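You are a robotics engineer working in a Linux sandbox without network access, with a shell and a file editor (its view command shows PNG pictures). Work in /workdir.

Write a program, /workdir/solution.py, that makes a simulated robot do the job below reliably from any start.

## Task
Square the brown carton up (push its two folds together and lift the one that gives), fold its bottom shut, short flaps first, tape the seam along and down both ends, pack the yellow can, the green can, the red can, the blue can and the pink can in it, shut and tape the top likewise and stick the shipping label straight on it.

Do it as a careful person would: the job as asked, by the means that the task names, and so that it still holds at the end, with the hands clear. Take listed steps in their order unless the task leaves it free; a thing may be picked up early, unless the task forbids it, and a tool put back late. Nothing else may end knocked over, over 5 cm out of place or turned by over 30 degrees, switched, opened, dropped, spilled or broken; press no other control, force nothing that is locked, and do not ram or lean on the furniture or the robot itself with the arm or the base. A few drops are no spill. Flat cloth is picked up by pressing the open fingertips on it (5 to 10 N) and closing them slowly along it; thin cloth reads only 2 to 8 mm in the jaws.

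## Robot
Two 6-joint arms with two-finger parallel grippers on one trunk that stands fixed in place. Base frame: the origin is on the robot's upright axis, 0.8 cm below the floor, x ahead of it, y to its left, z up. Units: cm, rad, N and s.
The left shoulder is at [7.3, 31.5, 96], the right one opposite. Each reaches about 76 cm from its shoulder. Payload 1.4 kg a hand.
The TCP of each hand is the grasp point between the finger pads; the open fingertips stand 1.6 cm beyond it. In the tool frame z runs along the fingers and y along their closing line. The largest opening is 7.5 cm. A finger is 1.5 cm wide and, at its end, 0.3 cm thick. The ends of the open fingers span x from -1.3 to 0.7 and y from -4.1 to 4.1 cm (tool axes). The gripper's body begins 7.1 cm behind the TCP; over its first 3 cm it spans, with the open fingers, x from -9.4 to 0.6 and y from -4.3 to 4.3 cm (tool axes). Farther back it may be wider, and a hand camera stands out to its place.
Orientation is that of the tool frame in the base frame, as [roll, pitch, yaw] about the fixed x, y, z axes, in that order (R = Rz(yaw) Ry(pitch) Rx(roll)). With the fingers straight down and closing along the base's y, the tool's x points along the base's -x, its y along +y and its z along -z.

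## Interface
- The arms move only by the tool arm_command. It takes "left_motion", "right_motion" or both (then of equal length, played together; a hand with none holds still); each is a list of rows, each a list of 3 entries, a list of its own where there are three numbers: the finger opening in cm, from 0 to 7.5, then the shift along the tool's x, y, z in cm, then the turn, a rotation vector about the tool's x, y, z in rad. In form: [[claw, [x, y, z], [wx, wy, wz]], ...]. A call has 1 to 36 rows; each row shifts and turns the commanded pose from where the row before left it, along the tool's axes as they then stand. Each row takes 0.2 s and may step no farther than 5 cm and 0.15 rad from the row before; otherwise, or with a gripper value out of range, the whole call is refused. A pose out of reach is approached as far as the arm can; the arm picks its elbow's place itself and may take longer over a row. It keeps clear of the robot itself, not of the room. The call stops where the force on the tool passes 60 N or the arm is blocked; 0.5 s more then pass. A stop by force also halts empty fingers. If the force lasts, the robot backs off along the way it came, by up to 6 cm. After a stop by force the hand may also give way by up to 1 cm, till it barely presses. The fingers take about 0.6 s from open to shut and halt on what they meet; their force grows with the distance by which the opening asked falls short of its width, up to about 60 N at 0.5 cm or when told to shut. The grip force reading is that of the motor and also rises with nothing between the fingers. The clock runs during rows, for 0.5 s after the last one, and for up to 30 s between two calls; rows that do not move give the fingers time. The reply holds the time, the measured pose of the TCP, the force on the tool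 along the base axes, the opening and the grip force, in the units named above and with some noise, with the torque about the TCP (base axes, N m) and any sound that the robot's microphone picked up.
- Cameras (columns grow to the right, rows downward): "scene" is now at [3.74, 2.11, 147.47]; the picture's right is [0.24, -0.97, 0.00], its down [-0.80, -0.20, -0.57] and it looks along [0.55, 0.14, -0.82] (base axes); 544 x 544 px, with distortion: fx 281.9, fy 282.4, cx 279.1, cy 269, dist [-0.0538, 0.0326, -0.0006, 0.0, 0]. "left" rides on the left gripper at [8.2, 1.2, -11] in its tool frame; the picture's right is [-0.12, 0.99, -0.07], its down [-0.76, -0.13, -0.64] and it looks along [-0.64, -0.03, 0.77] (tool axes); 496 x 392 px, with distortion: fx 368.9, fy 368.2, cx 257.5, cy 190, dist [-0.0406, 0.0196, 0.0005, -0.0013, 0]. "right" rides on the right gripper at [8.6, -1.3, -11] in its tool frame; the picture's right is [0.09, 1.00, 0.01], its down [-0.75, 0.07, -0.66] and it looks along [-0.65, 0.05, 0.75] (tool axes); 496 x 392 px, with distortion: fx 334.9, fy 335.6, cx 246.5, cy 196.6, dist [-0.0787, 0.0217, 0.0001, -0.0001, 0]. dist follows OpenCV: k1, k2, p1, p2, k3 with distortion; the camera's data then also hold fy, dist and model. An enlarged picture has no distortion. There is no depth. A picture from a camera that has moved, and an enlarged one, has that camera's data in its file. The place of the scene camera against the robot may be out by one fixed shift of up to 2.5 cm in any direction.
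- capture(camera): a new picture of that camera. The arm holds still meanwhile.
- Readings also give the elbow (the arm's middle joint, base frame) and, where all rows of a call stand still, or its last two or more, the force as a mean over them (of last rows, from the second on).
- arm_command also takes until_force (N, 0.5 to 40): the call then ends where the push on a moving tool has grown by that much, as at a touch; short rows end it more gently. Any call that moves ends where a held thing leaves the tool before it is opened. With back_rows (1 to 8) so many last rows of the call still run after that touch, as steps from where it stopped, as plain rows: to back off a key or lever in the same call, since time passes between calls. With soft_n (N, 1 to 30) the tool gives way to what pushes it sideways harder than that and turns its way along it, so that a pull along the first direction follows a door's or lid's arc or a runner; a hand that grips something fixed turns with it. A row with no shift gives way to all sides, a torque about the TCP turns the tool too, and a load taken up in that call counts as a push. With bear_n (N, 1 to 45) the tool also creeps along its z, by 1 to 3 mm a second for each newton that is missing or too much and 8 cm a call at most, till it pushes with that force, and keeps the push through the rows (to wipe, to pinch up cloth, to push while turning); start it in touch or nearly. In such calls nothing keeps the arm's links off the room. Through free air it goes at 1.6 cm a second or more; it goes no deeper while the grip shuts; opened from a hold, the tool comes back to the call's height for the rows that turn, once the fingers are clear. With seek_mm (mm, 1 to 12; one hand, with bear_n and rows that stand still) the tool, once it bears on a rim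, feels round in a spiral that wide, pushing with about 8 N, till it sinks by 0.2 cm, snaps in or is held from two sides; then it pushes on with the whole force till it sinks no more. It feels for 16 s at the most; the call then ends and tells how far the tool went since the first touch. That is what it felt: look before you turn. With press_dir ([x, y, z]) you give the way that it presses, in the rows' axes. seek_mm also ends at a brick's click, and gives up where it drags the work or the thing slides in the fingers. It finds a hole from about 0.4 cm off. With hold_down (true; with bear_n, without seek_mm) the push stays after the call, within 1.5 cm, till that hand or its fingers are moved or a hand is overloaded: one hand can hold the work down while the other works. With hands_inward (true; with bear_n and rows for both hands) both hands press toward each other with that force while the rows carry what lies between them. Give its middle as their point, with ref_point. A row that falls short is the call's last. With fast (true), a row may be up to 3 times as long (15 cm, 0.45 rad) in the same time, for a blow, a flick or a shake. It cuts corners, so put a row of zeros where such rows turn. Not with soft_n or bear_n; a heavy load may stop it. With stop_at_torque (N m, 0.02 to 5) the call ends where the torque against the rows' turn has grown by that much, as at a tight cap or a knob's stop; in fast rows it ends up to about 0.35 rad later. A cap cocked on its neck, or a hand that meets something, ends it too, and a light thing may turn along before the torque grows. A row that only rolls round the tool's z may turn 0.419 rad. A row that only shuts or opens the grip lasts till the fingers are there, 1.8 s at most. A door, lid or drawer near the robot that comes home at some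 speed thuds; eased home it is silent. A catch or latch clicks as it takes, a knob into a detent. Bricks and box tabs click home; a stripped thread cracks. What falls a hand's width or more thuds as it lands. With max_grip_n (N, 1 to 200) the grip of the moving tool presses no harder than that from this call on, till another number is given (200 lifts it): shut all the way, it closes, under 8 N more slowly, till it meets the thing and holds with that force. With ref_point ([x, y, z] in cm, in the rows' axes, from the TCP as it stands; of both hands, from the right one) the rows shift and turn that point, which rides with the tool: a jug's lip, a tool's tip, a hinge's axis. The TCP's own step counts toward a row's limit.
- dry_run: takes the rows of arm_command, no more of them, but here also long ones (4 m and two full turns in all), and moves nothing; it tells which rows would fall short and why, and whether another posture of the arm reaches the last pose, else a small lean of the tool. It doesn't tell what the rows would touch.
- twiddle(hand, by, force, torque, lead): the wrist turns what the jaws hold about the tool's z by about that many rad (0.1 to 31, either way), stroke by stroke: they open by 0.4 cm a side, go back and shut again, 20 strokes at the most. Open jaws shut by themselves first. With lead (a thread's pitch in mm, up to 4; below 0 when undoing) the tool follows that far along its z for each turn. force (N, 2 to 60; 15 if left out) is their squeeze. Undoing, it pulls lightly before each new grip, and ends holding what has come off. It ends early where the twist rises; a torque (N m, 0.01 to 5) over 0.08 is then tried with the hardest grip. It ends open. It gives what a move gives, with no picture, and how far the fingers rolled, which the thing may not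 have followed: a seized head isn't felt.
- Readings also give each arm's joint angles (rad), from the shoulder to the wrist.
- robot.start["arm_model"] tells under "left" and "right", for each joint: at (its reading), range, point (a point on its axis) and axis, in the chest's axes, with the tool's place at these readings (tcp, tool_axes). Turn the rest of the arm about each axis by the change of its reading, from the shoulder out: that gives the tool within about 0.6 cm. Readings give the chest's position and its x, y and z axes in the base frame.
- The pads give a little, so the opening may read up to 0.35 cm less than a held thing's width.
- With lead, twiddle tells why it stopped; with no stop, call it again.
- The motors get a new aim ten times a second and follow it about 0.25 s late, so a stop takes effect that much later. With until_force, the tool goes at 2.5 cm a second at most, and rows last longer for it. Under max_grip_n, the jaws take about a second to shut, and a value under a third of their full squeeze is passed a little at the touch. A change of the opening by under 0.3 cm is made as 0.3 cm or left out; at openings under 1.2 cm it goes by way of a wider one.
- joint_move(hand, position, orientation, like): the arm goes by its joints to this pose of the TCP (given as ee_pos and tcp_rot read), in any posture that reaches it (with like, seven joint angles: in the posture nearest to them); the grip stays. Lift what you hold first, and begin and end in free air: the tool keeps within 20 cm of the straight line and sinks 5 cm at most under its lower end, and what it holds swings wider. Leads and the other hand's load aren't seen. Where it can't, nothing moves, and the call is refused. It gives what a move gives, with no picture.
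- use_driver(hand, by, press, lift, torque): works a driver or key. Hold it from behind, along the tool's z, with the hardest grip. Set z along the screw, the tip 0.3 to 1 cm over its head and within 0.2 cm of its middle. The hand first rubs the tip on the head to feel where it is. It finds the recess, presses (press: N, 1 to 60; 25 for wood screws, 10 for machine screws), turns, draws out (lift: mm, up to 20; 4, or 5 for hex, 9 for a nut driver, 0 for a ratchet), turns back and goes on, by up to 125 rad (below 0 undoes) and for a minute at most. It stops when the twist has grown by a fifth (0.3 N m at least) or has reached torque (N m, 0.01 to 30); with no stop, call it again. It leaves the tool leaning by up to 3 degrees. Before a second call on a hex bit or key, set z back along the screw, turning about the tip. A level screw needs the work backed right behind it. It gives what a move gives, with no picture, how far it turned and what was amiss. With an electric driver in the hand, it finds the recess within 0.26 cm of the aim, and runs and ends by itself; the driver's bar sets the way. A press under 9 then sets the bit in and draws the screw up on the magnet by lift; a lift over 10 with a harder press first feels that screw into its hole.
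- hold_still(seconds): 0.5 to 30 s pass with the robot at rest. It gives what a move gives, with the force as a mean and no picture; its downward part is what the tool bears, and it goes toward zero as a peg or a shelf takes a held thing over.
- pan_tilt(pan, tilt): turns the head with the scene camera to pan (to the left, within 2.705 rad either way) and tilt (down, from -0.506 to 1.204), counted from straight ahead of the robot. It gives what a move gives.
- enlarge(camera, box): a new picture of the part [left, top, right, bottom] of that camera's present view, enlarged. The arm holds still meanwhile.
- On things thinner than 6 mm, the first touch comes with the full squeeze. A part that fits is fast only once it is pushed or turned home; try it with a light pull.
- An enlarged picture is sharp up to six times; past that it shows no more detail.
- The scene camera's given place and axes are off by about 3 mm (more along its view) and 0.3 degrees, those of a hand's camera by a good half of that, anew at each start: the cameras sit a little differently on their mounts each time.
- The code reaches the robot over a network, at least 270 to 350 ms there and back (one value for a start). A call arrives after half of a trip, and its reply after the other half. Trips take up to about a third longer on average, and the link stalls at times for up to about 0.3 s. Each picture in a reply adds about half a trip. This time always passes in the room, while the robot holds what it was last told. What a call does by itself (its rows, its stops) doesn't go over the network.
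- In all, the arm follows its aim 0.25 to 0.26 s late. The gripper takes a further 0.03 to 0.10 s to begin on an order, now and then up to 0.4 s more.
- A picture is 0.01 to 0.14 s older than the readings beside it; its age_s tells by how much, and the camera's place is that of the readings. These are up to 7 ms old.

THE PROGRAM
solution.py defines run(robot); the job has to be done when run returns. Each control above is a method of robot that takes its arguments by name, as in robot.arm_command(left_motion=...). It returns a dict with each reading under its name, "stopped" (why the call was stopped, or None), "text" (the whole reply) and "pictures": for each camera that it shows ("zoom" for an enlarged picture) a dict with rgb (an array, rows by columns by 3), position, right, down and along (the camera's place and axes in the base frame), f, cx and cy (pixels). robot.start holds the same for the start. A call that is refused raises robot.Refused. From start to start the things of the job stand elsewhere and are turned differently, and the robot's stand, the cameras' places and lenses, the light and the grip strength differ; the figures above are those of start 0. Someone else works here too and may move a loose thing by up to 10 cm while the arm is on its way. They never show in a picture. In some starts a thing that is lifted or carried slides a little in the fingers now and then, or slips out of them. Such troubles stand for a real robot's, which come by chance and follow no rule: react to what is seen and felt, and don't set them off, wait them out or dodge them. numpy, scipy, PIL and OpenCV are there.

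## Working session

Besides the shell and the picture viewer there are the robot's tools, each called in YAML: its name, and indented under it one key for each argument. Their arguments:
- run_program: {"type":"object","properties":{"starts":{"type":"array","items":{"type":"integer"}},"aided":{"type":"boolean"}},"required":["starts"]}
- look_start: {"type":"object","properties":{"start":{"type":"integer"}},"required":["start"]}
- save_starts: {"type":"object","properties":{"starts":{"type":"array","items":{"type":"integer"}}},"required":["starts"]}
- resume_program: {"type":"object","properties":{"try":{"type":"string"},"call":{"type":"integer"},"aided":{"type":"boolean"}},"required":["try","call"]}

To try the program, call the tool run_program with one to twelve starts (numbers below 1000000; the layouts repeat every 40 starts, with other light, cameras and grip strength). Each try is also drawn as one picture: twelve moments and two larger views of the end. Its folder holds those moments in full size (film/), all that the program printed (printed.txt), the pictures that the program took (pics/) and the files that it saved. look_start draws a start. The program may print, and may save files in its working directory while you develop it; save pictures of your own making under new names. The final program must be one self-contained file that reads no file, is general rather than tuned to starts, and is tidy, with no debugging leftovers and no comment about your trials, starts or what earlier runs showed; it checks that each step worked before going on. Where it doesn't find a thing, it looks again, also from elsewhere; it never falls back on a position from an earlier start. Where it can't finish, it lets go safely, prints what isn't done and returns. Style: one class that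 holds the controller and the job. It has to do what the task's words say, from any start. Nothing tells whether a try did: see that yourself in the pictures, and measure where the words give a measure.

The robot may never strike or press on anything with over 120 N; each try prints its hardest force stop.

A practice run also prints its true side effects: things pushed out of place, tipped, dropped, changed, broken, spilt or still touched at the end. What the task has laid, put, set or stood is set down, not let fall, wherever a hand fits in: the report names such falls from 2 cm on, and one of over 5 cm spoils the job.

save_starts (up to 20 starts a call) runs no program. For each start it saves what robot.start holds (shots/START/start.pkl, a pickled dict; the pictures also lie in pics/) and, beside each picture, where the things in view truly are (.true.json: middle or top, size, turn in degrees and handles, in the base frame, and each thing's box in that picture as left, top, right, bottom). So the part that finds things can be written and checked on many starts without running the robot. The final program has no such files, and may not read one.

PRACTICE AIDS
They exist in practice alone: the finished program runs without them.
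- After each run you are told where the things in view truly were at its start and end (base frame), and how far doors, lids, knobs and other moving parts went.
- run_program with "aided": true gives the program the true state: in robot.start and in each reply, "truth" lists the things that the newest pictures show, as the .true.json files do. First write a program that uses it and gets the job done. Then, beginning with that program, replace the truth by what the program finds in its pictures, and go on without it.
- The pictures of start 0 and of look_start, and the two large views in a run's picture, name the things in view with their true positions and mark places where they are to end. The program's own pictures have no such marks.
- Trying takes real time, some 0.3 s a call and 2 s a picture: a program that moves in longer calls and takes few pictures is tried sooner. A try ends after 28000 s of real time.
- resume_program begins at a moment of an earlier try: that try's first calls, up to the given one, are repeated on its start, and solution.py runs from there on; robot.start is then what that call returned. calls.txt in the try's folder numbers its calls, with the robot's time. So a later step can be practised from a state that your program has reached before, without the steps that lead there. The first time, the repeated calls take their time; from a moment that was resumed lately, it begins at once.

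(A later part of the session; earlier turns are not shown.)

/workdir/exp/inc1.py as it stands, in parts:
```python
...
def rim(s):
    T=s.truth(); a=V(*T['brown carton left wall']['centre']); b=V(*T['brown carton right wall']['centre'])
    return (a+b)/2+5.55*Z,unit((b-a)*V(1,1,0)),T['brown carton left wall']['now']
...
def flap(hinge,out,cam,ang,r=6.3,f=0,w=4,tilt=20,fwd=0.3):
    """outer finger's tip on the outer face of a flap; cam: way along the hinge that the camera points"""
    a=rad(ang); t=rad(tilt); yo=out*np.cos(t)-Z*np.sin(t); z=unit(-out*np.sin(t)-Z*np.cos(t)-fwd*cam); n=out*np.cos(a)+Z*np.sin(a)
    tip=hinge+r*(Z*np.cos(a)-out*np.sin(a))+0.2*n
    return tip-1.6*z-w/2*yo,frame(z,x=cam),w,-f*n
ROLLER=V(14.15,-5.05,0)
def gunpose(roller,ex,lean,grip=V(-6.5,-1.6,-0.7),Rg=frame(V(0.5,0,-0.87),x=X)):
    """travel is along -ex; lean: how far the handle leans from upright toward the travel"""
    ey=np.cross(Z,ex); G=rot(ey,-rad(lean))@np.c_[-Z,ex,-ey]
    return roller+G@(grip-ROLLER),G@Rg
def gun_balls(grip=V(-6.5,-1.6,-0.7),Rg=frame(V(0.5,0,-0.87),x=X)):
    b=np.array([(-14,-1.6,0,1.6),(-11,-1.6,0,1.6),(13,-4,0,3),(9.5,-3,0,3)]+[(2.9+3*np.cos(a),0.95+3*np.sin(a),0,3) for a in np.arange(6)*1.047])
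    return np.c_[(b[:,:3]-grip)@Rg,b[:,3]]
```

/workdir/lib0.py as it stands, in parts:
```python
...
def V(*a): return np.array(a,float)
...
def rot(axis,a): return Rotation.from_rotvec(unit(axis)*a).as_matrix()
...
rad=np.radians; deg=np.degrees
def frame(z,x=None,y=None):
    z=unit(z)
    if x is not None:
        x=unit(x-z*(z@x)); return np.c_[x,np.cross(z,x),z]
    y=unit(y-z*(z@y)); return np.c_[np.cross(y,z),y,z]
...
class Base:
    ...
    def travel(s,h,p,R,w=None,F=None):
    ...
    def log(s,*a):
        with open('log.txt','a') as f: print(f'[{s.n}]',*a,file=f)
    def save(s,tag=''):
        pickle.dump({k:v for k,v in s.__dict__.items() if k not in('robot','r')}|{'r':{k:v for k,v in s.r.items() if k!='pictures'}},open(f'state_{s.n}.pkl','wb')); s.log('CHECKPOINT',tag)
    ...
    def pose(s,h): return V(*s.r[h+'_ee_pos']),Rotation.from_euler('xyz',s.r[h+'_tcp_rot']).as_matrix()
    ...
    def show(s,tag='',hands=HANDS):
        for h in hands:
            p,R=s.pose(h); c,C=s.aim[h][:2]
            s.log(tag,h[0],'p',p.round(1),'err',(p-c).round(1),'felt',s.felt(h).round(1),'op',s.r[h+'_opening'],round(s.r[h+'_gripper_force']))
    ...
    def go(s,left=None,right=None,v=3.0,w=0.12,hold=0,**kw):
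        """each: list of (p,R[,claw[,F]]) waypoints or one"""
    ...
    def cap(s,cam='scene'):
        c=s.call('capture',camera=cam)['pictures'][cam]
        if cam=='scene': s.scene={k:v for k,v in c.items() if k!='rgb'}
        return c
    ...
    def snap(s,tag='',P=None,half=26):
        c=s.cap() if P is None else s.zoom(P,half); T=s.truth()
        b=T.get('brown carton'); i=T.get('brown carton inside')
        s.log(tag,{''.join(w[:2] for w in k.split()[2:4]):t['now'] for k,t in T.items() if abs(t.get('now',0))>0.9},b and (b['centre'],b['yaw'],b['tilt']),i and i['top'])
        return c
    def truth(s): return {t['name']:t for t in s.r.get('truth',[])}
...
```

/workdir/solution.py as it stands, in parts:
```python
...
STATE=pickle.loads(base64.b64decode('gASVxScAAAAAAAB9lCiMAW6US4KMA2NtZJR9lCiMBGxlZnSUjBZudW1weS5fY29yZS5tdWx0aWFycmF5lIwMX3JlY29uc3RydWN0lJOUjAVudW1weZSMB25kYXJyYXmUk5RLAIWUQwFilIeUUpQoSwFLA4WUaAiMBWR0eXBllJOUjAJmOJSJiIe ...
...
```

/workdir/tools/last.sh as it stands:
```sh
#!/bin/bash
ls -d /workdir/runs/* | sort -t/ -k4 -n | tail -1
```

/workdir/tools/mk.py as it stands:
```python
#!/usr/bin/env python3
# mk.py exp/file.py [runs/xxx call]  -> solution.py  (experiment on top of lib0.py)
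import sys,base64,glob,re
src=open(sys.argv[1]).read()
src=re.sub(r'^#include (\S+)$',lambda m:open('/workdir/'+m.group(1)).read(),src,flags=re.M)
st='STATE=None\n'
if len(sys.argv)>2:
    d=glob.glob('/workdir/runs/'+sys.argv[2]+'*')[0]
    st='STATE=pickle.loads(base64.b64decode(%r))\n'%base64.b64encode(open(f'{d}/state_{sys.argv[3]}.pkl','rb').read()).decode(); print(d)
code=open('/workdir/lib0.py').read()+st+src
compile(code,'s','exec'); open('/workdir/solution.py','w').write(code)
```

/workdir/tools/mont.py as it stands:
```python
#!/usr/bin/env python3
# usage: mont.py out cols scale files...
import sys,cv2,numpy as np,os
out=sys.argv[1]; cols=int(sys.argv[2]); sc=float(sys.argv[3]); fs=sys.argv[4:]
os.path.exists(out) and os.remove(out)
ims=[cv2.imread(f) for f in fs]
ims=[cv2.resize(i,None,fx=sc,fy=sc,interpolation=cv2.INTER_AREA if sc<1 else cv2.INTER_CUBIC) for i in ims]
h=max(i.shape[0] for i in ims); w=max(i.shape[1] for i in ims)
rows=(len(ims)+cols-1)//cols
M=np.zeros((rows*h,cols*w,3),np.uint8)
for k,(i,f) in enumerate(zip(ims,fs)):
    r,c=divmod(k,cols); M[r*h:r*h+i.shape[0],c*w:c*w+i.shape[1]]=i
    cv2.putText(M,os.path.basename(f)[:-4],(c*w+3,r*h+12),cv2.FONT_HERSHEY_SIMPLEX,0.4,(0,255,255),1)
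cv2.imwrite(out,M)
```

resume_program:
  try: "054_start18"
  call: 130
  aided: true

```text
start 18: the program ran to its end; ended at 245 s after 15 calls; force stops 0; side effects: order box back bottom is still touched; order box front bottom is still touched; order gun is still touched; picture: runs/055_start18/film.png
truly, at the start (base frame, cm): brown carton middle [42.5, 0.7, 73.6], turned -96.0 degrees; yellow can middle [58.5, 15.8, 77.7], turned 12.0 degrees; brown carton inside top [37.6, 1.2, 81.3], turned -96.0 degrees; green can middle [29.7, 30.5, 77.7], turned 168.0 degrees; red can middle [50.8, 28.5, 77.7], turned -164.0 degrees; blue can middle [43.2, 36.8, 77.7], turned 90.0 degrees; pink can middle [58.2, 24.2, 77.7], turned -165.0 degrees; shipping label middle [49.8, -45.8, 80.9], turned -96.0 degrees; red tape gun middle [33.6, -42.0, 76.3], turned -100.0 degrees; label feeder middle [52.3, -46.0, 77.2], turned -96.0 degrees; brown carton right bottom flap middle [31.7, -16.3, 73.9], turned to -0.0 degrees (shut 90.0, open 0.0); brown carton right wall middle [40.7, -17.2, 73.9], turned to 2.0 degrees (shut 90.0, open 0.0); brown carton back bottom flap middle [31.6, -13.2, 74.5], turned to 0.0 degrees (shut 90.0, open 0.0); brown carton back wall middle [41.0, -14.2, 74.5], turned to 178.0 degrees (shut 90.0, open 0.0); brown carton right top flap middle [49.6, -18.1, 73.9], turned to -0.0 degrees (shut 90.0, open 0.0); brown carton back top flap middle [50.3, -15.2, 74.5], turned to 0.0 degrees (shut 90.0, open 0.0)
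truly, at the end (base frame, cm): brown carton middle [34.8, -5.8, 86.6], turned -27.0 degrees; yellow can middle [60.0, 16.8, 77.7], turned 11.0 degrees; brown carton inside top [38.4, 1.0, 91.5], turned -27.0 degrees; green can middle [29.7, 30.5, 77.7], turned 168.0 degrees; red can middle [50.8, 28.5, 77.7], turned -164.0 degrees; blue can middle [43.2, 36.8, 77.7], turned 90.0 degrees; shipping label middle [49.8, -45.8, 80.9], turned -96.0 degrees; brown carton left bottom flap middle [32.5, 3.9, 91.6], turned to 92.7 degrees (shut 90.0, open 0.0); brown carton left wall middle [29.2, 5.8, 86.6], turned to 87.5 degrees (shut 90.0, open 0.0); brown carton back bottom flap middle [40.7, 4.1, 92.6], turned to 83.5 degrees (shut 90.0, open 0.0); brown carton front bottom flap middle [36.6, -2.4, 92.1], turned to 90.4 degrees (shut 90.0, open 0.0); red tape gun middle [51.7, -7.9, 104.3], turned -71.0 degrees; brown carton back wall middle [42.5, 7.5, 86.6], turned to 92.5 degrees (shut 90.0, open 0.0); brown carton right bottom flap middle [44.8, -2.2, 91.6], turned to 92.6 degrees (shut 90.0, open 0.0); brown carton left top flap middle [29.2, 5.8, 77.6], turned to 0.1 degrees (shut 90.0, open 0.0); brown carton right wall middle [48.1, -4.1, 86.6], turned to 87.5 degrees (shut 90.0, open 0.0)
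truly, parts that move: brown carton right bottom flap turns from 90 (shut) to 0 (open) degrees: -0 at the start, -0 to 92.6 on the way, 92.6 at the end; brown carton right wall turns from 90 (shut) to 0 (open) degrees: 2 at the start, 2 to 87.5 on the way, 87.5 at the end; brown carton back bottom flap turns from 90 (shut) to 0 (open) degrees: 0 at the start, 0 to 83.5 on the way, 83.5 at the end; brown carton back wall turns from 90 (shut) to 0 (open) degrees: 178 at the start, 92.5 to 178 on the way, 92.5 at the end; brown carton right top flap turns from 90 (shut) to 0 (open) degrees: -0 at the start, -0 to -0 on the way, -0 at the end; brown carton back top flap turns from 90 (shut) to 0 (open) degrees: 0 at the start, 0 to 0 on the way, 0 at the end; brown carton left bottom flap turns from 90 (shut) to 0 (open) degrees: 92.7 at the start, 92.7 to 92.7 on the way, 92.7 at the end; brown carton left wall turns from 90 (shut) to 0 (open) degrees: 87.4 at the start, 87.4 to 87.5 on the way, 87.5 at the end
```

```bash
cd /workdir && d=$(tools/last.sh) && cut -c1-300 $d/log.txt && tools/mont.py /tmp/m.jpg 4 0.7 $d/p*.jpg
```

```text
[132]  l p [33.4  3.2 94.2] err [-0.2  0.2  0.3] felt [  0.3  -0.6 -19.5] op 5.62 0
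[132]  r p [ 55.5  -7.  107.1] err [ 0.4 -0.2  0.3] felt [-0.3  0.3 -0.5] op 2.17 53
[133] before {'lebo': 92.7, 'lewa': 87.4, 'babo': 83.4, 'frbo': 90.4, 'bawa': 92.6, 'ribo': 92.6} ([37.0, -7.1, 86.6], -27.0, 90) [40.5, -0.3, 91.5]
[133] {'name': 'red tape gun', 'centre': [56.6, -8.5, 99.4], 'size': [30.7, 12.5, 5.8], 'yaw': 160.0, 'tilt': 90, 'foot_top_z': [83.8, 115.1], 'handles': [[55.4, -7.8, 108.8]]} [ 55.12  -6.81 106.8 ]
[133] CHECKPOINT 
[134] press l p [31.9  4.2 94.1] err [-1.7  1.2  0.2] felt [  2.9  -2.  -21.5] op 5.62 0
[134] press r p [ 54.2  -6.2 107. ] err [-0.6  0.5  0.2] felt [-5.7  2.6 -0.5] op 2.17 53
[135] TEXT heard: rip
[135] up-5 r p [ 53.7  -6.2 108. ] err [-1.   0.4  0.2] felt [-5.5  2.7 -0.1] op 2.17 53
[136] up-4 r p [ 53.9  -6.2 108.4] err [-0.8  0.5 -0.4] felt [-5.7  2.3  0.6] op 2.17 53
[137] TEXT heard: rip
[137] up-2 r p [ 53.9  -6.2 110.3] err [-0.9  0.5 -0.5] felt [-5.6  2.2  0.9] op 2.17 53
[138] TEXT heard: rip
[138] up0 r p [ 53.7  -6.3 112.3] err [-1.1  0.4 -0.5] felt [-5.4  2.5  0.8] op 2.17 53
[139] edge {'lebo': 92.7, 'lewa': 87.4, 'babo': 83.5, 'frbo': 90.4, 'bawa': 92.6, 'ribo': 92.6} ([34.6, -5.7, 86.8], -27.0, 90) [38.0, 1.2, 91.8]
[140] over r p [ 54.   -6.6 110.4] err [ 0.3 -0.5 -3.7] felt [-0.3 -0.4  0.3] op 2.17 53
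[141] top8 r p [ 52.6  -6.2 111. ] err [ 1.2 -1.3 -3.2] felt [-1.4  0.9 -0.7] op 2.17 52
[142] top5 r p [ 51.2  -5.6 111.4] err [ 2.4 -2.  -2.8] felt [-3.3  1.5 -0.2] op 2.17 53
[143] top3 r p [ 50.1  -5.2 111.6] err [ 3.2 -2.5 -2.6] felt [-5.1  1.7  1.1] op 2.17 53
[144] top {'lebo': 92.7, 'lewa': 87.5, 'babo': 83.5, 'frbo': 90.4, 'bawa': 92.5, 'ribo': 92.6} ([34.8, -5.8, 86.6], -27.0, 90) [38.4, 1.0, 91.5]
[145] CHECKPOINT 
```

View /tmp/m.jpg

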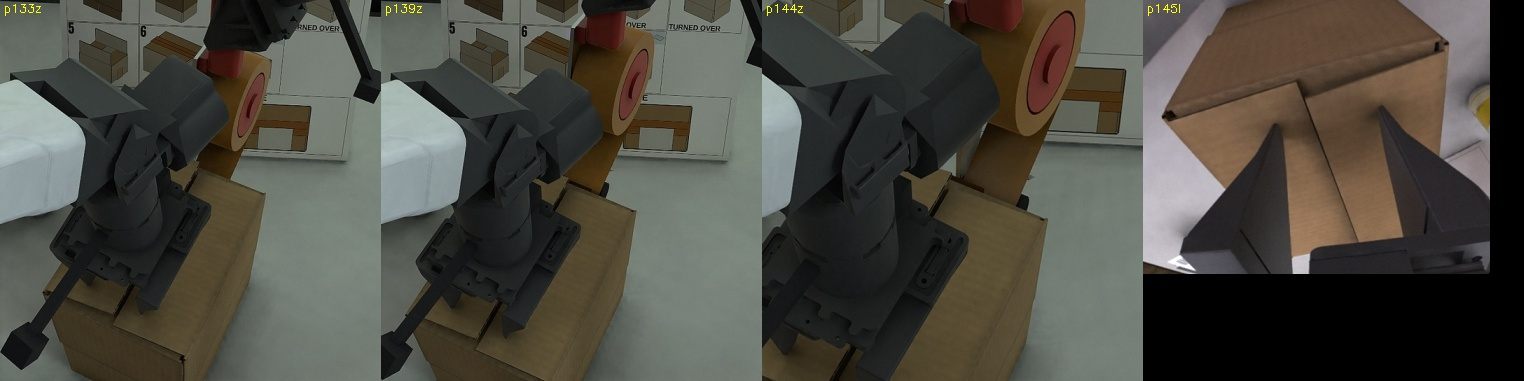

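```bash
cd /workdir && python3 -c "
import json
print([t['name'] for t in json.load(open('runs/055_start18/truth_144.json'))])"; cat > exp/e33.py <<'E'
#include exp/inc1.py
def run(robot):
    s=Base(robot,STATE); z0=s.z0; c,ex=s.c,s.ex; M=c; ey=np.cross(Z,ex); R=('right',)
    G=lambda x,z,l,fx=0,fz=0:gunpose(c+x*ex+z*Z+0.6*ey,ex,l)+(0,fx*ex+fz*Z)
    def pull(W,**kw):
        L=s.aim['left']; s.go(right=[G(*w) for w in W],left=[L[:3]+(V(0,0,L[3][2])-ex*(w[3] if len(w)>3 else 0),) for w in W],**kw)
    pull([(11.5,-6,0,-5)],v=0.5,hold=2); s.show('press')
    pull([(11.5,-5,0,-5,1),(11.5,0,0,-5,1),(11.3,1.2,0,-3,1),(10.6,2.2,0,-2,0),(9,2.2,0,-1.5,0)],v=0.4); s.show('over'); s.snap('edge',M+6*ex,12)
    pull([(8.5,1.4,0,-1.5,-6),(1,1.4,0,-1.5,-6)],v=0.5); s.show('top'); s.snap('top',M,16); s.save()
    L=s.aim['left']; H2=lambda z,f=0:flap(c-2*ex+6.3*ey+z*Z,ey,-ex,90,0,f,0,28,0.2)
    s.go(left=[L[:3],(L[0]+3*Z,None),H2(3),H2(0),H2(0,18)],v=1.5); s.show('hold2'); s.snap('hold2',M,16); s.save()
    pull([(-4,1.4,20,-1.5,-6),(-10,1.4,45,-1.5,-6)],v=0.6); s.show('top'); s.snap('end',M,16); s.save()
    pull([(-11.5,1.4,52,-1.5,-2),(-12.6,0.6,58,-1,-1),(-12.4,-1,60,0,-1.5),(-11.8,-1.5,60,4,-1.5),(-11.8,-6,60,4,-1.5)],v=0.5); s.show('down'); s.snap('down',M-5*ex,16); s.cap('left'); s.save()
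    for l in (50,40,30):
        pull([(-11.8-max(0,40-l)*0.04,-7.5,l,3,-1.5)],v=0.7); s.show('cut%d'%l,R); s.snap('cut',M-5*ex,16); s.cap('left')
    pull([(-16,-7.5,40)],v=1); s.show('off',R); s.snap('off',M-5*ex,16); s.cap('left')
E
tools/mk.py exp/e33.py 055 133; tools/fake.py
```

```text
['brown carton', 'yellow can', 'brown carton inside', 'green can', 'red can', 'blue can', 'pink can', 'shipping label', 'brown carton left bottom flap', 'brown carton left wall', 'brown carton back bottom flap', 'brown carton front bottom flap', 'red tape gun', 'brown carton back wall', 'brown carton right bottom flap', 'brown carton left top flap']
/workdir/runs/055_start18
135 gap,body,margins [ 5.51 13.43  0.55  0.02] pair [ 6. 19.] 
137 gap,body,margins [-2.49 13.89  0.31  0.59] pair [ 6. 19.] [ 2.8  2.3  1.7  1.2  0.8  0.4 -0.  -1.3 -1.7 -2.5 -2.4 -1.2  1.   3.5  6.   7.4  8.6  9.1  8.9  8.8  8.8  8.8  8.9  9.1]
140 gap,body,margins [ 6.02 -1.7   0.35  0.45] pair [ 0. 11.] 
141 gap,body,margins [10.24  0.19  0.36  0.48] pair [ 0. 16.] 
```

resume_program:
  try: "055_start18"
  call: 133
  aided: true

```text
start 18: the program crashed; ended at 241 s after 6 calls; force stops 0; side effects: order box front bottom is still touched; order gun is still touched; picture: runs/056_start18/film.png
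truly, at the start (base frame, cm): brown carton middle [42.5, 0.7, 73.6], turned -96.0 degrees; yellow can middle [58.5, 15.8, 77.7], turned 12.0 degrees; brown carton inside top [37.6, 1.2, 81.3], turned -96.0 degrees; green can middle [29.7, 30.5, 77.7], turned 168.0 degrees; red can middle [50.8, 28.5, 77.7], turned -164.0 degrees; blue can middle [43.2, 36.8, 77.7], turned 90.0 degrees; pink can middle [58.2, 24.2, 77.7], turned -165.0 degrees; shipping label middle [49.8, -45.8, 80.9], turned -96.0 degrees; red tape gun middle [33.6, -42.0, 76.3], turned -100.0 degrees; label feeder middle [52.3, -46.0, 77.2], turned -96.0 degrees; brown carton right bottom flap middle [31.7, -16.3, 73.9], turned to -0.0 degrees (shut 90.0, open 0.0); brown carton right wall middle [40.7, -17.2, 73.9], turned to 2.0 degrees (shut 90.0, open 0.0); brown carton back bottom flap middle [31.6, -13.2, 74.5], turned to 0.0 degrees (shut 90.0, open 0.0); brown carton back wall middle [41.0, -14.2, 74.5], turned to 178.0 degrees (shut 90.0, open 0.0); brown carton right top flap middle [49.6, -18.1, 73.9], turned to -0.0 degrees (shut 90.0, open 0.0); brown carton back top flap middle [50.3, -15.2, 74.5], turned to 0.0 degrees (shut 90.0, open 0.0)
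truly, at the end (base frame, cm): brown carton middle [37.0, -7.2, 86.6], turned -27.0 degrees; yellow can middle [60.0, 16.8, 77.7], turned 11.0 degrees; brown carton inside top [40.5, -0.4, 91.5], turned -27.0 degrees; green can middle [29.7, 30.5, 77.7], turned 168.0 degrees; red can middle [50.8, 28.5, 77.7], turned -164.0 degrees; blue can middle [43.2, 36.8, 77.7], turned 90.0 degrees; shipping label middle [49.8, -45.8, 80.9], turned -96.0 degrees; brown carton left bottom flap middle [34.6, 2.5, 91.6], turned to 92.7 degrees (shut 90.0, open 0.0); brown carton left wall middle [31.2, 4.3, 86.6], turned to 87.5 degrees (shut 90.0, open 0.0); brown carton back bottom flap middle [42.8, 2.8, 92.1], turned to 90.4 degrees (shut 90.0, open 0.0); brown carton front bottom flap middle [38.7, -3.8, 92.1], turned to 90.4 degrees (shut 90.0, open 0.0); red tape gun middle [45.3, -2.1, 107.1], turned 150.0 degrees; brown carton back wall middle [44.5, 6.2, 86.6], turned to 92.5 degrees (shut 90.0, open 0.0); brown carton right bottom flap middle [46.9, -3.5, 91.6], turned to 92.7 degrees (shut 90.0, open 0.0); brown carton left top flap middle [31.2, 4.3, 77.6], turned to 0.1 degrees (shut 90.0, open 0.0); brown carton right wall middle [50.3, -5.3, 86.6], turned to 87.5 degrees (shut 90.0, open 0.0)
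truly, parts that move: brown carton right bottom flap turns from 90 (shut) to 0 (open) degrees: -0 at the start, -0 to 92.7 on the way, 92.7 at the end; brown carton right wall turns from 90 (shut) to 0 (open) degrees: 2 at the start, 2 to 87.5 on the way, 87.5 at the end; brown carton back bottom flap turns from 90 (shut) to 0 (open) degrees: 0 at the start, 0 to 90.4 on the way, 90.4 at the end; brown carton back wall turns from 90 (shut) to 0 (open) degrees: 178 at the start, 92.5 to 178 on the way, 92.5 at the end; brown carton right top flap turns from 90 (shut) to 0 (open) degrees: -0 at the start, -0 to -0 on the way, -0 at the end; brown carton back top flap turns from 90 (shut) to 0 (open) degrees: 0 at the start, 0 to 0 on the way, 0 at the end; brown carton left bottom flap turns from 90 (shut) to 0 (open) degrees: 92.7 at the start, 92.7 to 92.7 on the way, 92.7 at the end; brown carton left wall turns from 90 (shut) to 0 (open) degrees: 87.4 at the start, 87.4 to 87.5 on the way, 87.5 at the end
Traceback (most recent call last):
  File "solution.py", line 330, in run
    s.go(left=[L[:3],(L[0]+3*Z,None),H2(3),H2(0),H2(0,18)],v=1.5); s.show('hold2'); s.snap('hold2',M,16); s.save()
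    ~~~~^^^^^^^^^^^^^^^^^^^^^^^^^^^^^^^^^^^^^^^^^^^^^^^^^^^^^^^^^
  File "solution.py", line 196, in go
    return s.play(paths,**kw)
           ~~~~~~^^^^^^^^^^^^
  File "solution.py", line 174, in play
    if s.short: raise RuntimeError('short')
                ^^^^^^^^^^^^^^^^^^^^^^^^^^^
RuntimeError: short
```

```bash
cd /workdir && d=$(tools/last.sh) && cut -c1-300 $d/log.txt && tools/mont.py /tmp/m.jpg 5 0.55 $d/p*.jpg
```

```text
[134] press l p [33.7  3.3 94.2] err [0.1 0.3 0.3] felt [  4.3  -2.9 -19. ] op 5.62 0
[134] press r p [ 55.1  -6.3 107.2] err [ 0.3 -0.4  0.4] felt [-4.7  2.7 -0.8] op 2.17 53
[135] TEXT heard: rip, rip
[135] over l p [33.5  3.2 94.2] err [-0.1  0.2  0.3] felt [  1.3  -1.  -18.4] op 5.65 0
[135] over r p [ 51.4  -4.2 115.6] err [-1.1  0.7  0.6] felt [-0.6 -0.3 -0.8] op 2.17 53
[136] edge {'lebo': 92.7, 'lewa': 87.5, 'babo': 83.9, 'frbo': 90.4, 'bawa': 92.5, 'ribo': 92.6} ([37.0, -7.2, 86.6], -27.0, 90) [40.5, -0.3, 91.5]
[137] TEXT heard: rip, rip, rip
[137] top l p [33.5  3.1 94.2] err [-0.1  0.2  0.3] felt [  1.3  -1.  -18.5] op 5.64 0
[137] top r p [ 44.5  -0.8 114.8] err [-0.9  0.4  0.6] felt [-0.5  0.  -7.2] op 2.17 53
[138] top {'lebo': 92.7, 'lewa': 87.5, 'babo': 90.4, 'frbo': 90.4, 'bawa': 92.5, 'ribo': 92.7} ([37.0, -7.2, 86.6], -27.0, 90) [40.5, -0.4, 91.5]
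[138] CHECKPOINT 
[139] TEXT left hand out of reach, approached as far as the arm can: row 5 (row 5: the arm would meet the other arm; short by 0.6 cm and 0.017 rad)
```

View /tmp/m.jpg

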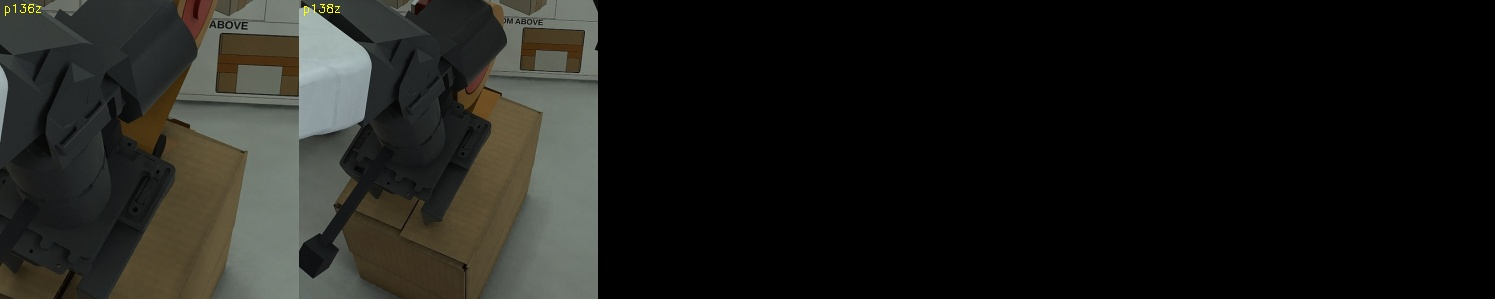

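```bash
cd /workdir && python3 - <<'E'
L=open('exp/e33.py').read().split('\n')
s='\n'.join(L[:6]+L[9:]).replace("(L[0]+3*Z,None),H2(3)","(L[0]+3*Z-ex,None),(H2(3)[0]-6*ex+ey,H2(3)[1]),H2(3)")
open('exp/e34.py','w').write(s)
E
tools/mk.py exp/e34.py 056 138; tools/fake.py
```

```text
/workdir/runs/056_start18
139 gap,body,margins [-0.89 13.89  0.31  0.59] pair [ 6. 21.] [ 2.8  2.3  1.7  1.2  0.8  0.4 -0.  -0.8 -0.8 -0.9 -0.4  0.7  2.3  4.4  7.2  9.5  8.6  8.1  7.7  7.4  7.2  8.5  8.7  8.5  8.5  8.4  8.5  8.5  8.7]
142 gap,body,margins [ 5.87 -1.7   0.35  0.45] pair [ 0. 11.] 
143 gap,body,margins [10.09  0.19  0.36  0.48] pair [ 0. 16.] 
```

resume_program:
  try: "056_start18"
  call: 138
  aided: true

```text
start 18: the program crashed; ended at 242 s after 1 calls; force stops 0; side effects: order box back bottom is still touched; order box front bottom is still touched; order gun is still touched; picture: runs/057_start18/film.png
truly, at the start (base frame, cm): brown carton middle [42.5, 0.7, 73.6], turned -96.0 degrees; yellow can middle [58.5, 15.8, 77.7], turned 12.0 degrees; brown carton inside top [37.6, 1.2, 81.3], turned -96.0 degrees; green can middle [29.7, 30.5, 77.7], turned 168.0 degrees; red can middle [50.8, 28.5, 77.7], turned -164.0 degrees; blue can middle [43.2, 36.8, 77.7], turned 90.0 degrees; pink can middle [58.2, 24.2, 77.7], turned -165.0 degrees; shipping label middle [49.8, -45.8, 80.9], turned -96.0 degrees; red tape gun middle [33.6, -42.0, 76.3], turned -100.0 degrees; label feeder middle [52.3, -46.0, 77.2], turned -96.0 degrees; brown carton right bottom flap middle [31.7, -16.3, 73.9], turned to -0.0 degrees (shut 90.0, open 0.0); brown carton right wall middle [40.7, -17.2, 73.9], turned to 2.0 degrees (shut 90.0, open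 0.0); brown carton back bottom flap middle [31.6, -13.2, 74.5], turned to 0.0 degrees (shut 90.0, open 0.0); brown carton back wall middle [41.0, -14.2, 74.5], turned to 178.0 degrees (shut 90.0, open 0.0); brown carton right top flap middle [49.6, -18.1, 73.9], turned to -0.0 degrees (shut 90.0, open 0.0); brown carton back top flap middle [50.3, -15.2, 74.5], turned to 0.0 degrees (shut 90.0, open 0.0)
truly, at the end (base frame, cm): brown carton middle [35.1, -6.1, 87.6], turned -28.0 degrees; yellow can middle [60.0, 16.8, 77.7], turned 11.0 degrees; brown carton inside top [38.2, 1.0, 92.5], turned -28.0 degrees; green can middle [29.7, 30.5, 77.7], turned 168.0 degrees; red can middle [50.8, 28.5, 77.7], turned -164.0 degrees; blue can middle [43.2, 36.8, 77.7], turned 90.0 degrees; shipping label middle [49.8, -45.8, 80.9], turned -96.0 degrees; brown carton left bottom flap middle [32.4, 3.9, 91.8], turned to 92.7 degrees (shut 90.0, open 0.0); brown carton left wall middle [29.6, 5.5, 86.4], turned to 87.4 degrees (shut 90.0, open 0.0); brown carton back bottom flap middle [40.5, 4.2, 93.6], turned to 83.5 degrees (shut 90.0, open 0.0); brown carton front bottom flap middle [36.3, -2.4, 93.1], turned to 90.4 degrees (shut 90.0, open 0.0); red tape gun middle [51.6, -6.5, 105.7], turned -41.0 degrees; brown carton back wall middle [42.8, 7.2, 87.6], turned to 92.6 degrees (shut 90.0, open 0.0); brown carton right bottom flap middle [44.6, -2.2, 93.3], turned to 92.6 degrees (shut 90.0, open 0.0); brown carton left top flap middle [30.4, 5.0, 77.5], turned to 0.1 degrees (shut 90.0, open 0.0); brown carton right wall middle [48.3, -4.4, 88.8], turned to 87.4 degrees (shut 90.0, open 0.0)
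truly, parts that move: brown carton right bottom flap turns from 90 (shut) to 0 (open) degrees: -0 at the start, -0 to 92.6 on the way, 92.6 at the end; brown carton right wall turns from 90 (shut) to 0 (open) degrees: 2 at the start, 2 to 87.4 on the way, 87.4 at the end; brown carton back bottom flap turns from 90 (shut) to 0 (open) degrees: 0 at the start, 0 to 83.7 on the way, 83.5 at the end; brown carton back wall turns from 90 (shut) to 0 (open) degrees: 178 at the start, 92.5 to 178 on the way, 92.6 at the end; brown carton right top flap turns from 90 (shut) to 0 (open) degrees: -0 at the start, -0 to -0 on the way, -0 at the end; brown carton back top flap turns from 90 (shut) to 0 (open) degrees: 0 at the start, 0 to 0 on the way, 0 at the end; brown carton left bottom flap turns from 90 (shut) to 0 (open) degrees: 92.7 at the start, 92.7 to 92.7 on the way, 92.7 at the end; brown carton left wall turns from 90 (shut) to 0 (open) degrees: 87.4 at the start, 87.4 to 87.5 on the way, 87.4 at the end
Traceback (most recent call last):
  File "solution.py", line 327, in run
    s.go(left=[L[:3],(L[0]+3*Z-ex,None),(H2(3)[0]-6*ex+ey,H2(3)[1]),H2(3),H2(0),H2(0,18)],v=1.5); s.show('hold2'); s.snap('hold2',M,16); s.save()
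    ~~~~^^^^^^^^^^^^^^^^^^^^^^^^^^^^^^^^^^^^^^^^^^^^^^^^^^^^^^^^^^^^^^^^^^^^^^^^^^^^^^^^^^^^^^^^
  File "solution.py", line 196, in go
    return s.play(paths,**kw)
           ~~~~~~^^^^^^^^^^^^
  File "solution.py", line 174, in play
    if s.short: raise RuntimeError('short')
                ^^^^^^^^^^^^^^^^^^^^^^^^^^^
RuntimeError: short
```

```bash
cd /workdir && d=$(tools/last.sh) && cut -c1-300 $d/log.txt && tools/mont.py /tmp/m.jpg 4 0.65 $d/p*.jpg
```

```text
[139] TEXT left hand out of reach, approached as far as the arm can: row 5 (row 5: the arm would meet the other arm; short by 0.6 cm and 0.017 rad)[ WARN:0@0.007] global loadsave.cpp:275 findDecoder imread_('/workdir/runs/057_start18/p*.jpg'): can't open/read file: check file path/integrity
Traceback (most recent call last):
  File "/workdir/tools/mont.py", line 7, in <module>
    ims=[cv2.resize(i,None,fx=sc,fy=sc,interpolation=cv2.INTER_AREA if sc<1 else cv2.INTER_CUBIC) for i in ims]
         ~~~~~~~~~~^^^^^^^^^^^^^^^^^^^^^^^^^^^^^^^^^^^^^^^^^^^^^^^^^^^^^^^^^^^^^^^^^^^^^^^^^^^^^^
cv2.error: OpenCV(4.12.0) /io/opencv/modules/imgproc/src/resize.cpp:4208: error: (-215:Assertion failed) !ssize.empty() in function 'resize'
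```

View /tmp/m.jpg

```text
The path /tmp/m.jpg does not exist. Please provide a valid path.
```

```bash
cd /workdir && cat > exp/e35.py <<'E'
#include exp/inc1.py
def run(robot):
    s=Base(robot,STATE); z0=s.z0; c,ex,a=rim(s); s.c,s.ex=c,ex; M=c; ey=np.cross(Z,ex); R=('right',)
    G=rot(Z,rad(-100)); g=V(33.6,-42,76.3); grip=V(-6.5,-1.6,-0.7); Rg=frame(V(0.5,0,-0.87),x=X)
    s.travel('right',g+G@grip+10*Z,G@Rg,5); s.go(right=(g+G@grip,G@Rg),v=2); s.go(right=(None,None,0),hold=3)
    s.load['right']=(5,Rg.T@(V(2,-0.5,0)-grip)); s.point['right']=Rg.T@(ROLLER-grip); s.carried={'right':gun_balls()}; del s.world['gun']
    s.go(right=(g+G@grip+15*Z,None),v=1.5)
    H=lambda z,w,f=0:flap(c-4*ex+w/2*ey+z*Z,ey,-ex,90,0,f,w,0,0.3)
    s.go(left=[H(8,7.5),H(8,7.5),H(8,7.5),H(3.6,7.5),H(2,6.3,4),H(1,5.7,8),H(0,5.5,18)],v=1)
    s.world['carton']=(c-9.3*Z,np.c_[ex,ey,Z],V(11,8,9.5))
    G=lambda x,z,l,fx=0,fz=0:gunpose(c+x*ex+z*Z+0.6*ey,ex,l)+(0,fx*ex+fz*Z)
    def pull(W,**kw):
        L=s.aim['left']; s.go(right=[G(*w) for w in W],left=[L[:3]+(V(0,0,L[3][2])-ex*(w[3] if len(w)>3 else 0),) for w in W],**kw)
    s.travel('right',*G(14.5,2,8)[:2]); s.go(right=[G(14,-6,0),G(12.2,-6,0)],v=1.5); s.save()
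    pull([(11.5,-6,0,-5)],v=0.5,hold=2); s.show('press')
    pull([(11.5,-5,0,-5,1),(11.5,0,0,-5,1),(11.3,1.2,0,-3,1),(10.6,2.2,0,-2,0),(9,2.2,0,-1.5,0)],v=0.4); s.show('over'); s.snap('edge',M+6*ex,12)
    pull([(8.5,1.4,0,-1.5,-6),(6,1.4,0,-1.5,-6)],v=0.5)
    L=s.aim['left']; H2=lambda z,f=0:flap(c-2*ex+6.3*ey+z*Z,ey,-ex,90,0,f,0,28,0.2)
    s.go(left=[L[:3],(L[0]+3*Z-ex,None),(H2(3)[0]-3*ex+ey,H2(3)[1]),H2(3),H2(0),H2(0,18)],v=1.5); s.show('hold2'); s.snap('hold2',M,16); s.save()
    pull([(0,1.4,15,-1.5,-6),(-10,1.4,45,-1.5,-6)],v=0.6); s.show('top'); s.snap('end',M,16); s.save()
    pull([(-11.5,1.4,50,-1.5,-2),(-12.6,0.6,55,-1,-1),(-12.4,-1,56,0,-1.5),(-11.8,-1.5,56,4,-1.5),(-11.8,-6,56,4,-1.5)],v=0.5); s.show('down'); s.snap('down',M-5*ex,16); s.cap('left'); s.save()
    for l in (48,40,30):
        pull([(-11.8-max(0,40-l)*0.04,-7.5,l,3,-1.5)],v=0.7); s.show('cut%d'%l,R); s.snap('cut',M-5*ex,16); s.cap('left')
    pull([(-16,-7.5,40)],v=1); s.show('off',R); s.snap('off',M-5*ex,16); s.cap('left')
E
tools/mk.py exp/e35.py 053 119; tools/fake.py
```

```text
/workdir/runs/053_start18
125 gap,body,margins [ 6.22 14.4   0.49  0.08] pair [ 6. 22.] 
128 gap,body,margins [ 2.95 14.41  0.53  0.01] pair [ 6. 19.] 
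130 gap,body,margins [ 0.71 14.85  0.33  0.34] pair [ 6. 21.] 
133 gap,body,margins [ 6.14 -1.18  0.37  0.5 ] pair [ 0. 11.] 
134 gap,body,margins [10.15  0.54  0.38  0.54] pair [ 0. 16.] 
```

resume_program:
  try: "053_start18"
  call: 119
  aided: true

```text
start 18: the program crashed; ended at 255 s after 17 calls; force stops 0; side effects: order box back bottom is still touched; order gun is still touched; picture: runs/058_start18/film.png
truly, at the start (base frame, cm): brown carton middle [42.5, 0.7, 73.6], turned -96.0 degrees; yellow can middle [58.5, 15.8, 77.7], turned 12.0 degrees; brown carton inside top [37.6, 1.2, 81.3], turned -96.0 degrees; green can middle [29.7, 30.5, 77.7], turned 168.0 degrees; red can middle [50.8, 28.5, 77.7], turned -164.0 degrees; blue can middle [43.2, 36.8, 77.7], turned 90.0 degrees; pink can middle [58.2, 24.2, 77.7], turned -165.0 degrees; shipping label middle [49.8, -45.8, 80.9], turned -96.0 degrees; red tape gun middle [33.6, -42.0, 76.3], turned -100.0 degrees; label feeder middle [52.3, -46.0, 77.2], turned -96.0 degrees; brown carton right bottom flap middle [31.7, -16.3, 73.9], turned to -0.0 degrees (shut 90.0, open 0.0); brown carton right wall middle [40.7, -17.2, 73.9], turned to 2.0 degrees (shut 90.0, open 0.0); brown carton back bottom flap middle [31.6, -13.2, 74.5], turned to 0.0 degrees (shut 90.0, open 0.0); brown carton back wall middle [41.0, -14.2, 74.5], turned to 178.0 degrees (shut 90.0, open 0.0); brown carton right top flap middle [49.6, -18.1, 73.9], turned to -0.0 degrees (shut 90.0, open 0.0); brown carton back top flap middle [50.3, -15.2, 74.5], turned to 0.0 degrees (shut 90.0, open 0.0)
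truly, at the end (base frame, cm): brown carton middle [37.0, -7.2, 86.6], turned -27.0 degrees; yellow can middle [60.0, 16.8, 77.7], turned 11.0 degrees; brown carton inside top [40.5, -0.4, 91.5], turned -27.0 degrees; green can middle [29.7, 30.5, 77.7], turned 168.0 degrees; red can middle [50.8, 28.5, 77.7], turned -164.0 degrees; blue can middle [43.2, 36.8, 77.7], turned 90.0 degrees; pink can middle [58.2, 24.2, 77.7], turned -165.0 degrees; shipping label middle [49.8, -45.8, 80.9], turned -96.0 degrees; brown carton back bottom flap middle [42.8, 2.8, 92.1], turned to 90.4 degrees (shut 90.0, open 0.0); brown carton back wall middle [44.5, 6.2, 86.6], turned to 92.5 degrees (shut 90.0, open 0.0); brown carton left bottom flap middle [34.5, 2.4, 91.6], turned to 92.7 degrees (shut 90.0, open 0.0); red tape gun middle [22.2, 9.7, 103.7], turned -24.0 degrees; brown carton front bottom flap middle [38.7, -3.8, 92.1], turned to 90.4 degrees (shut 90.0, open 0.0); brown carton right bottom flap middle [47.0, -3.5, 91.6], turned to 92.6 degrees (shut 90.0, open 0.0); brown carton left wall middle [31.2, 4.3, 86.6], turned to 87.5 degrees (shut 90.0, open 0.0); brown carton right wall middle [50.3, -5.3, 86.6], turned to 87.5 degrees (shut 90.0, open 0.0)
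truly, parts that move: brown carton right bottom flap turns from 90 (shut) to 0 (open) degrees: -0 at the start, -0 to 95.2 on the way, 92.6 at the end; brown carton right wall turns from 90 (shut) to 0 (open) degrees: 2 at the start, 2 to 87.5 on the way, 87.5 at the end; brown carton back bottom flap turns from 90 (shut) to 0 (open) degrees: 0 at the start, 0 to 90.4 on the way, 90.4 at the end; brown carton back wall turns from 90 (shut) to 0 (open) degrees: 178 at the start, 92.5 to 178 on the way, 92.5 at the end; brown carton right top flap turns from 90 (shut) to 0 (open) degrees: -0 at the start, -0 to -0 on the way, -0 at the end; brown carton back top flap turns from 90 (shut) to 0 (open) degrees: 0 at the start, 0 to 1.1 on the way, 1.1 at the end; brown carton front bottom flap turns from 90 (shut) to 0 (open) degrees: -0.7 at the start, -0.7 to 90.4 on the way, 90.4 at the end; brown carton left bottom flap turns from 90 (shut) to 0 (open) degrees: 94.9 at the start, 92.7 to 94.9 on the way, 92.7 at the end
Traceback (most recent call last):
  File "solution.py", line 340, in run
    pull([(-11.5,1.4,50,-1.5,-2),(-12.6,0.6,55,-1,-1),(-12.4,-1,56,0,-1.5),(-11.8,-1.5,56,4,-1.5),(-11.8,-6,56,4,-1.5)],v=0.5); s.show('down'); s.snap('down',M-5*ex,16); s.cap('left'); s.save()
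    ~~~~^^^^^^^^^^^^^^^^^^^^^^^^^^^^^^^^^^^^^^^^^^^^^^^^^^^^^^^^^^^^^^^^^^^^^^^^^^^^^^^^^^^^^^^^^^^^^^^^^^^^^^^^^^^^^^^^^^^^^^
  File "solution.py", line 332, in pull
    L=s.aim['left']; s.go(right=[G(*w) for w in W],left=[L[:3]+(V(0,0,L[3][2])-ex*(w[3] if len(w)>3 else 0),) for w in W],**kw)
                     ~~~~^^^^^^^^^^^^^^^^^^^^^^^^^^^^^^^^^^^^^^^^^^^^^^^^^^^^^^^^^^^^^^^^^^^^^^^^^^^^^^^^^^^^^^^^^^^^^^^^^^^^^^
  File "solution.py", line 196, in go
    return s.play(paths,**kw)
           ~~~~~~^^^^^^^^^^^^
  File "solution.py", line 174, in play
    if s.short: raise RuntimeError('short')
                ^^^^^^^^^^^^^^^^^^^^^^^^^^^
RuntimeError: short
```

```bash
cd /workdir && d=$(tools/last.sh) && cut -c1-300 $d/log.txt && tools/mont.py /tmp/m.jpg 4 0.65 $d/p*.jpg
```

```text
[126] CHECKPOINT 
[127] press l p [36.8  1.8 94.2] err [0.1 0.3 0.3] felt [  4.2  -2.8 -18.6] op 5.64 0
[127] press r p [ 55.   -6.2 107.6] err [ 0.4 -0.3  0.8] felt [-4.6  2.7 -1.6] op 2.17 53
[128] TEXT heard: rip, rip
[128] over l p [36.6  1.6 94.2] err [-0.1  0.1  0.3] felt [  1.4  -0.8 -18.4] op 5.35 0
[128] over r p [ 51.5  -4.2 115.5] err [-1.   0.6  0.5] felt [-0.3  0.5 -1.2] op 2.17 53
[129] edge {'lebo': 92.7, 'babo': 85.2, 'frbo': 90.4, 'lewa': 87.5, 'bawa': 92.5, 'ribo': 92.6, 'riwa': 87.5} ([37.1, -7.1, 86.6], -27.0, 90) [40.5, -0.2, 91.5]
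[130] TEXT heard: snap, rip, rip
[131] hold2 l p [41.7  6.9 94. ] err [0.  0.1 0.3] felt [  0.2  -0.7 -19.1] op 0.0 41
[131] hold2 r p [ 48.6  -2.9 114.7] err [-1.2  0.6  0.5] felt [-0.3  0.1 -7.1] op 2.17 53
[132] hold2 {'babo': 90.4, 'bawa': 92.5, 'lebo': 92.7, 'frbo': 90.4, 'ribo': 92.6, 'lewa': 87.5, 'riwa': 87.5} ([37.0, -7.2, 86.6], -27.0, 90) [40.5, -0.3, 91.5]
[132] CHECKPOINT 
[133] TEXT heard: rip, rip, rip
[134] TEXT heard: rip, rip, rip
[134] top l p [41.8  6.9 94. ] err [0.  0.  0.3] felt [  1.5  -1.2 -18.9] op 0.0 41
[134] top r p [ 21.1  10.8 111.5] err [-0.2  0.4  0.9] felt [ 0.2  0.7 -8.3] op 2.17 53
[135] end {'babo': 90.4, 'bawa': 92.5, 'lebo': 92.7, 'frbo': 90.4, 'ribo': 92.6, 'lewa': 87.5, 'riwa': 87.5} ([37.0, -7.2, 86.6], -27.0, 90) [40.4, -0.4, 91.5]
[135] CHECKPOINT 
[136] TEXT right hand out of reach, approached as far as the arm can: row 13 (row 13: the arm would meet the robot's body; short by 0.3 cm and 0.017 rad)
```

View /tmp/m.jpg

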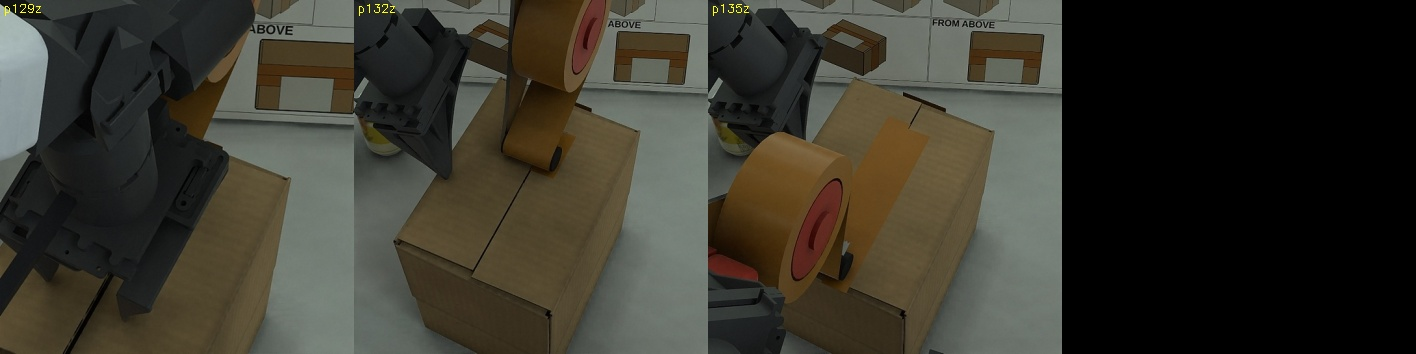

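```bash
cd /workdir && cat > exp/e36.py <<'E'
#include exp/inc1.py
def run(robot):
    s=Base(robot,STATE); z0=s.z0; c,ex=s.c,s.ex; M=c; ey=np.cross(Z,ex); R=('right',)
    G=lambda x,z,l,fx=0,fz=0:gunpose(c+x*ex+z*Z+0.6*ey,ex,l)+(0,fx*ex+fz*Z)
    def pull(W,**kw):
        L=s.aim['left']; return s.go(right=[G(*w) for w in W],left=[L[:3]+(V(0,0,L[3][2])-ex*(w[3] if len(w)>3 else 0),) for w in W],**kw)
    s.snap('',M,14); pull([(1,1.4,0,-1.5,-6)],v=0.6); s.snap('',M,14); s.log(s.truth().get('red tape gun'),s.pose('right')[0])
    for i,l in enumerate((-15,-25,-32,-39,-46,-53,-60)):
        r=pull([(-i,1.4,l,-1.5,-6)],v=0.8); s.show('l%d'%l,R)
        if 'snap' in r['text']: break
    s.snap('cut',M,14); s.log(s.truth().get('red tape gun'),s.pose('right')[0]); s.cap('left')
E
tools/mk.py exp/e36.py 058 132; tools/fake.py
```

```text
/workdir/runs/058_start18Traceback (most recent call last):
  File "/workdir/tools/fake.py", line 28, in <module>
    G['run'](R())
    ~~~~~~~~^^^^^
  File "<string>", line 329, in run
KeyError: 'text'
```

resume_program:
  try: "058_start18"
  call: 132
  aided: true

```text
start 18: the program ran to its end; ended at 255 s after 12 calls; force stops 0; side effects: order box back bottom is still touched; order gun is still touched; picture: runs/059_start18/film.png
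truly, at the start (base frame, cm): brown carton middle [42.5, 0.7, 73.6], turned -96.0 degrees; yellow can middle [58.5, 15.8, 77.7], turned 12.0 degrees; brown carton inside top [37.6, 1.2, 81.3], turned -96.0 degrees; green can middle [29.7, 30.5, 77.7], turned 168.0 degrees; red can middle [50.8, 28.5, 77.7], turned -164.0 degrees; blue can middle [43.2, 36.8, 77.7], turned 90.0 degrees; pink can middle [58.2, 24.2, 77.7], turned -165.0 degrees; shipping label middle [49.8, -45.8, 80.9], turned -96.0 degrees; red tape gun middle [33.6, -42.0, 76.3], turned -100.0 degrees; label feeder middle [52.3, -46.0, 77.2], turned -96.0 degrees; brown carton right bottom flap middle [31.7, -16.3, 73.9], turned to -0.0 degrees (shut 90.0, open 0.0); brown carton right wall middle [40.7, -17.2, 73.9], turned to 2.0 degrees (shut 90.0, open 0.0); brown carton back bottom flap middle [31.6, -13.2, 74.5], turned to 0.0 degrees (shut 90.0, open 0.0); brown carton back wall middle [41.0, -14.2, 74.5], turned to 178.0 degrees (shut 90.0, open 0.0); brown carton right top flap middle [49.6, -18.1, 73.9], turned to -0.0 degrees (shut 90.0, open 0.0); brown carton back top flap middle [50.3, -15.2, 74.5], turned to 0.0 degrees (shut 90.0, open 0.0)
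truly, at the end (base frame, cm): brown carton middle [37.0, -7.2, 86.6], turned -27.0 degrees; yellow can middle [60.0, 16.8, 77.7], turned 11.0 degrees; brown carton inside top [40.5, -0.3, 91.5], turned -27.0 degrees; green can middle [29.7, 30.5, 77.7], turned 168.0 degrees; red can middle [50.8, 28.5, 77.7], turned -164.0 degrees; blue can middle [43.2, 36.8, 77.7], turned 90.0 degrees; pink can middle [58.2, 24.2, 77.7], turned -165.0 degrees; brown carton back bottom flap middle [42.8, 2.8, 92.1], turned to 90.2 degrees (shut 90.0, open 0.0); brown carton back wall middle [44.5, 6.2, 86.6], turned to 92.5 degrees (shut 90.0, open 0.0); brown carton left bottom flap middle [34.5, 2.5, 91.5], turned to 93.6 degrees (shut 90.0, open 0.0); red tape gun middle [47.5, -2.7, 100.1], turned 152.0 degrees; brown carton front bottom flap middle [38.7, -3.8, 92.1], turned to 90.4 degrees (shut 90.0, open 0.0); brown carton right bottom flap middle [47.0, -3.4, 91.6], turned to 92.6 degrees (shut 90.0, open 0.0); brown carton left wall middle [31.2, 4.3, 86.6], turned to 87.5 degrees (shut 90.0, open 0.0); brown carton right wall middle [50.3, -5.3, 86.6], turned to 87.5 degrees (shut 90.0, open 0.0); brown carton back top flap middle [44.5, 6.3, 77.2], turned to -0.5 degrees (shut 90.0, open 0.0)
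truly, parts that move: brown carton right bottom flap turns from 90 (shut) to 0 (open) degrees: -0 at the start, -0 to 92.7 on the way, 92.6 at the end; brown carton right wall turns from 90 (shut) to 0 (open) degrees: 2 at the start, 2 to 87.5 on the way, 87.5 at the end; brown carton back bottom flap turns from 90 (shut) to 0 (open) degrees: 0 at the start, 0 to 90.2 on the way, 90.2 at the end; brown carton back wall turns from 90 (shut) to 0 (open) degrees: 178 at the start, 92.5 to 178 on the way, 92.5 at the end; brown carton right top flap turns from 90 (shut) to 0 (open) degrees: -0 at the start, -0 to -0 on the way, -0 at the end; brown carton back top flap turns from 90 (shut) to 0 (open) degrees: 0 at the start, -0.5 to 1.1 on the way, -0.5 at the end; brown carton front bottom flap turns from 90 (shut) to 0 (open) degrees: 52.7 at the start, 52.7 to 90.5 on the way, 90.4 at the end; brown carton left bottom flap turns from 90 (shut) to 0 (open) degrees: 92.7 at the start, 92.7 to 93.6 on the way, 93.6 at the end
```

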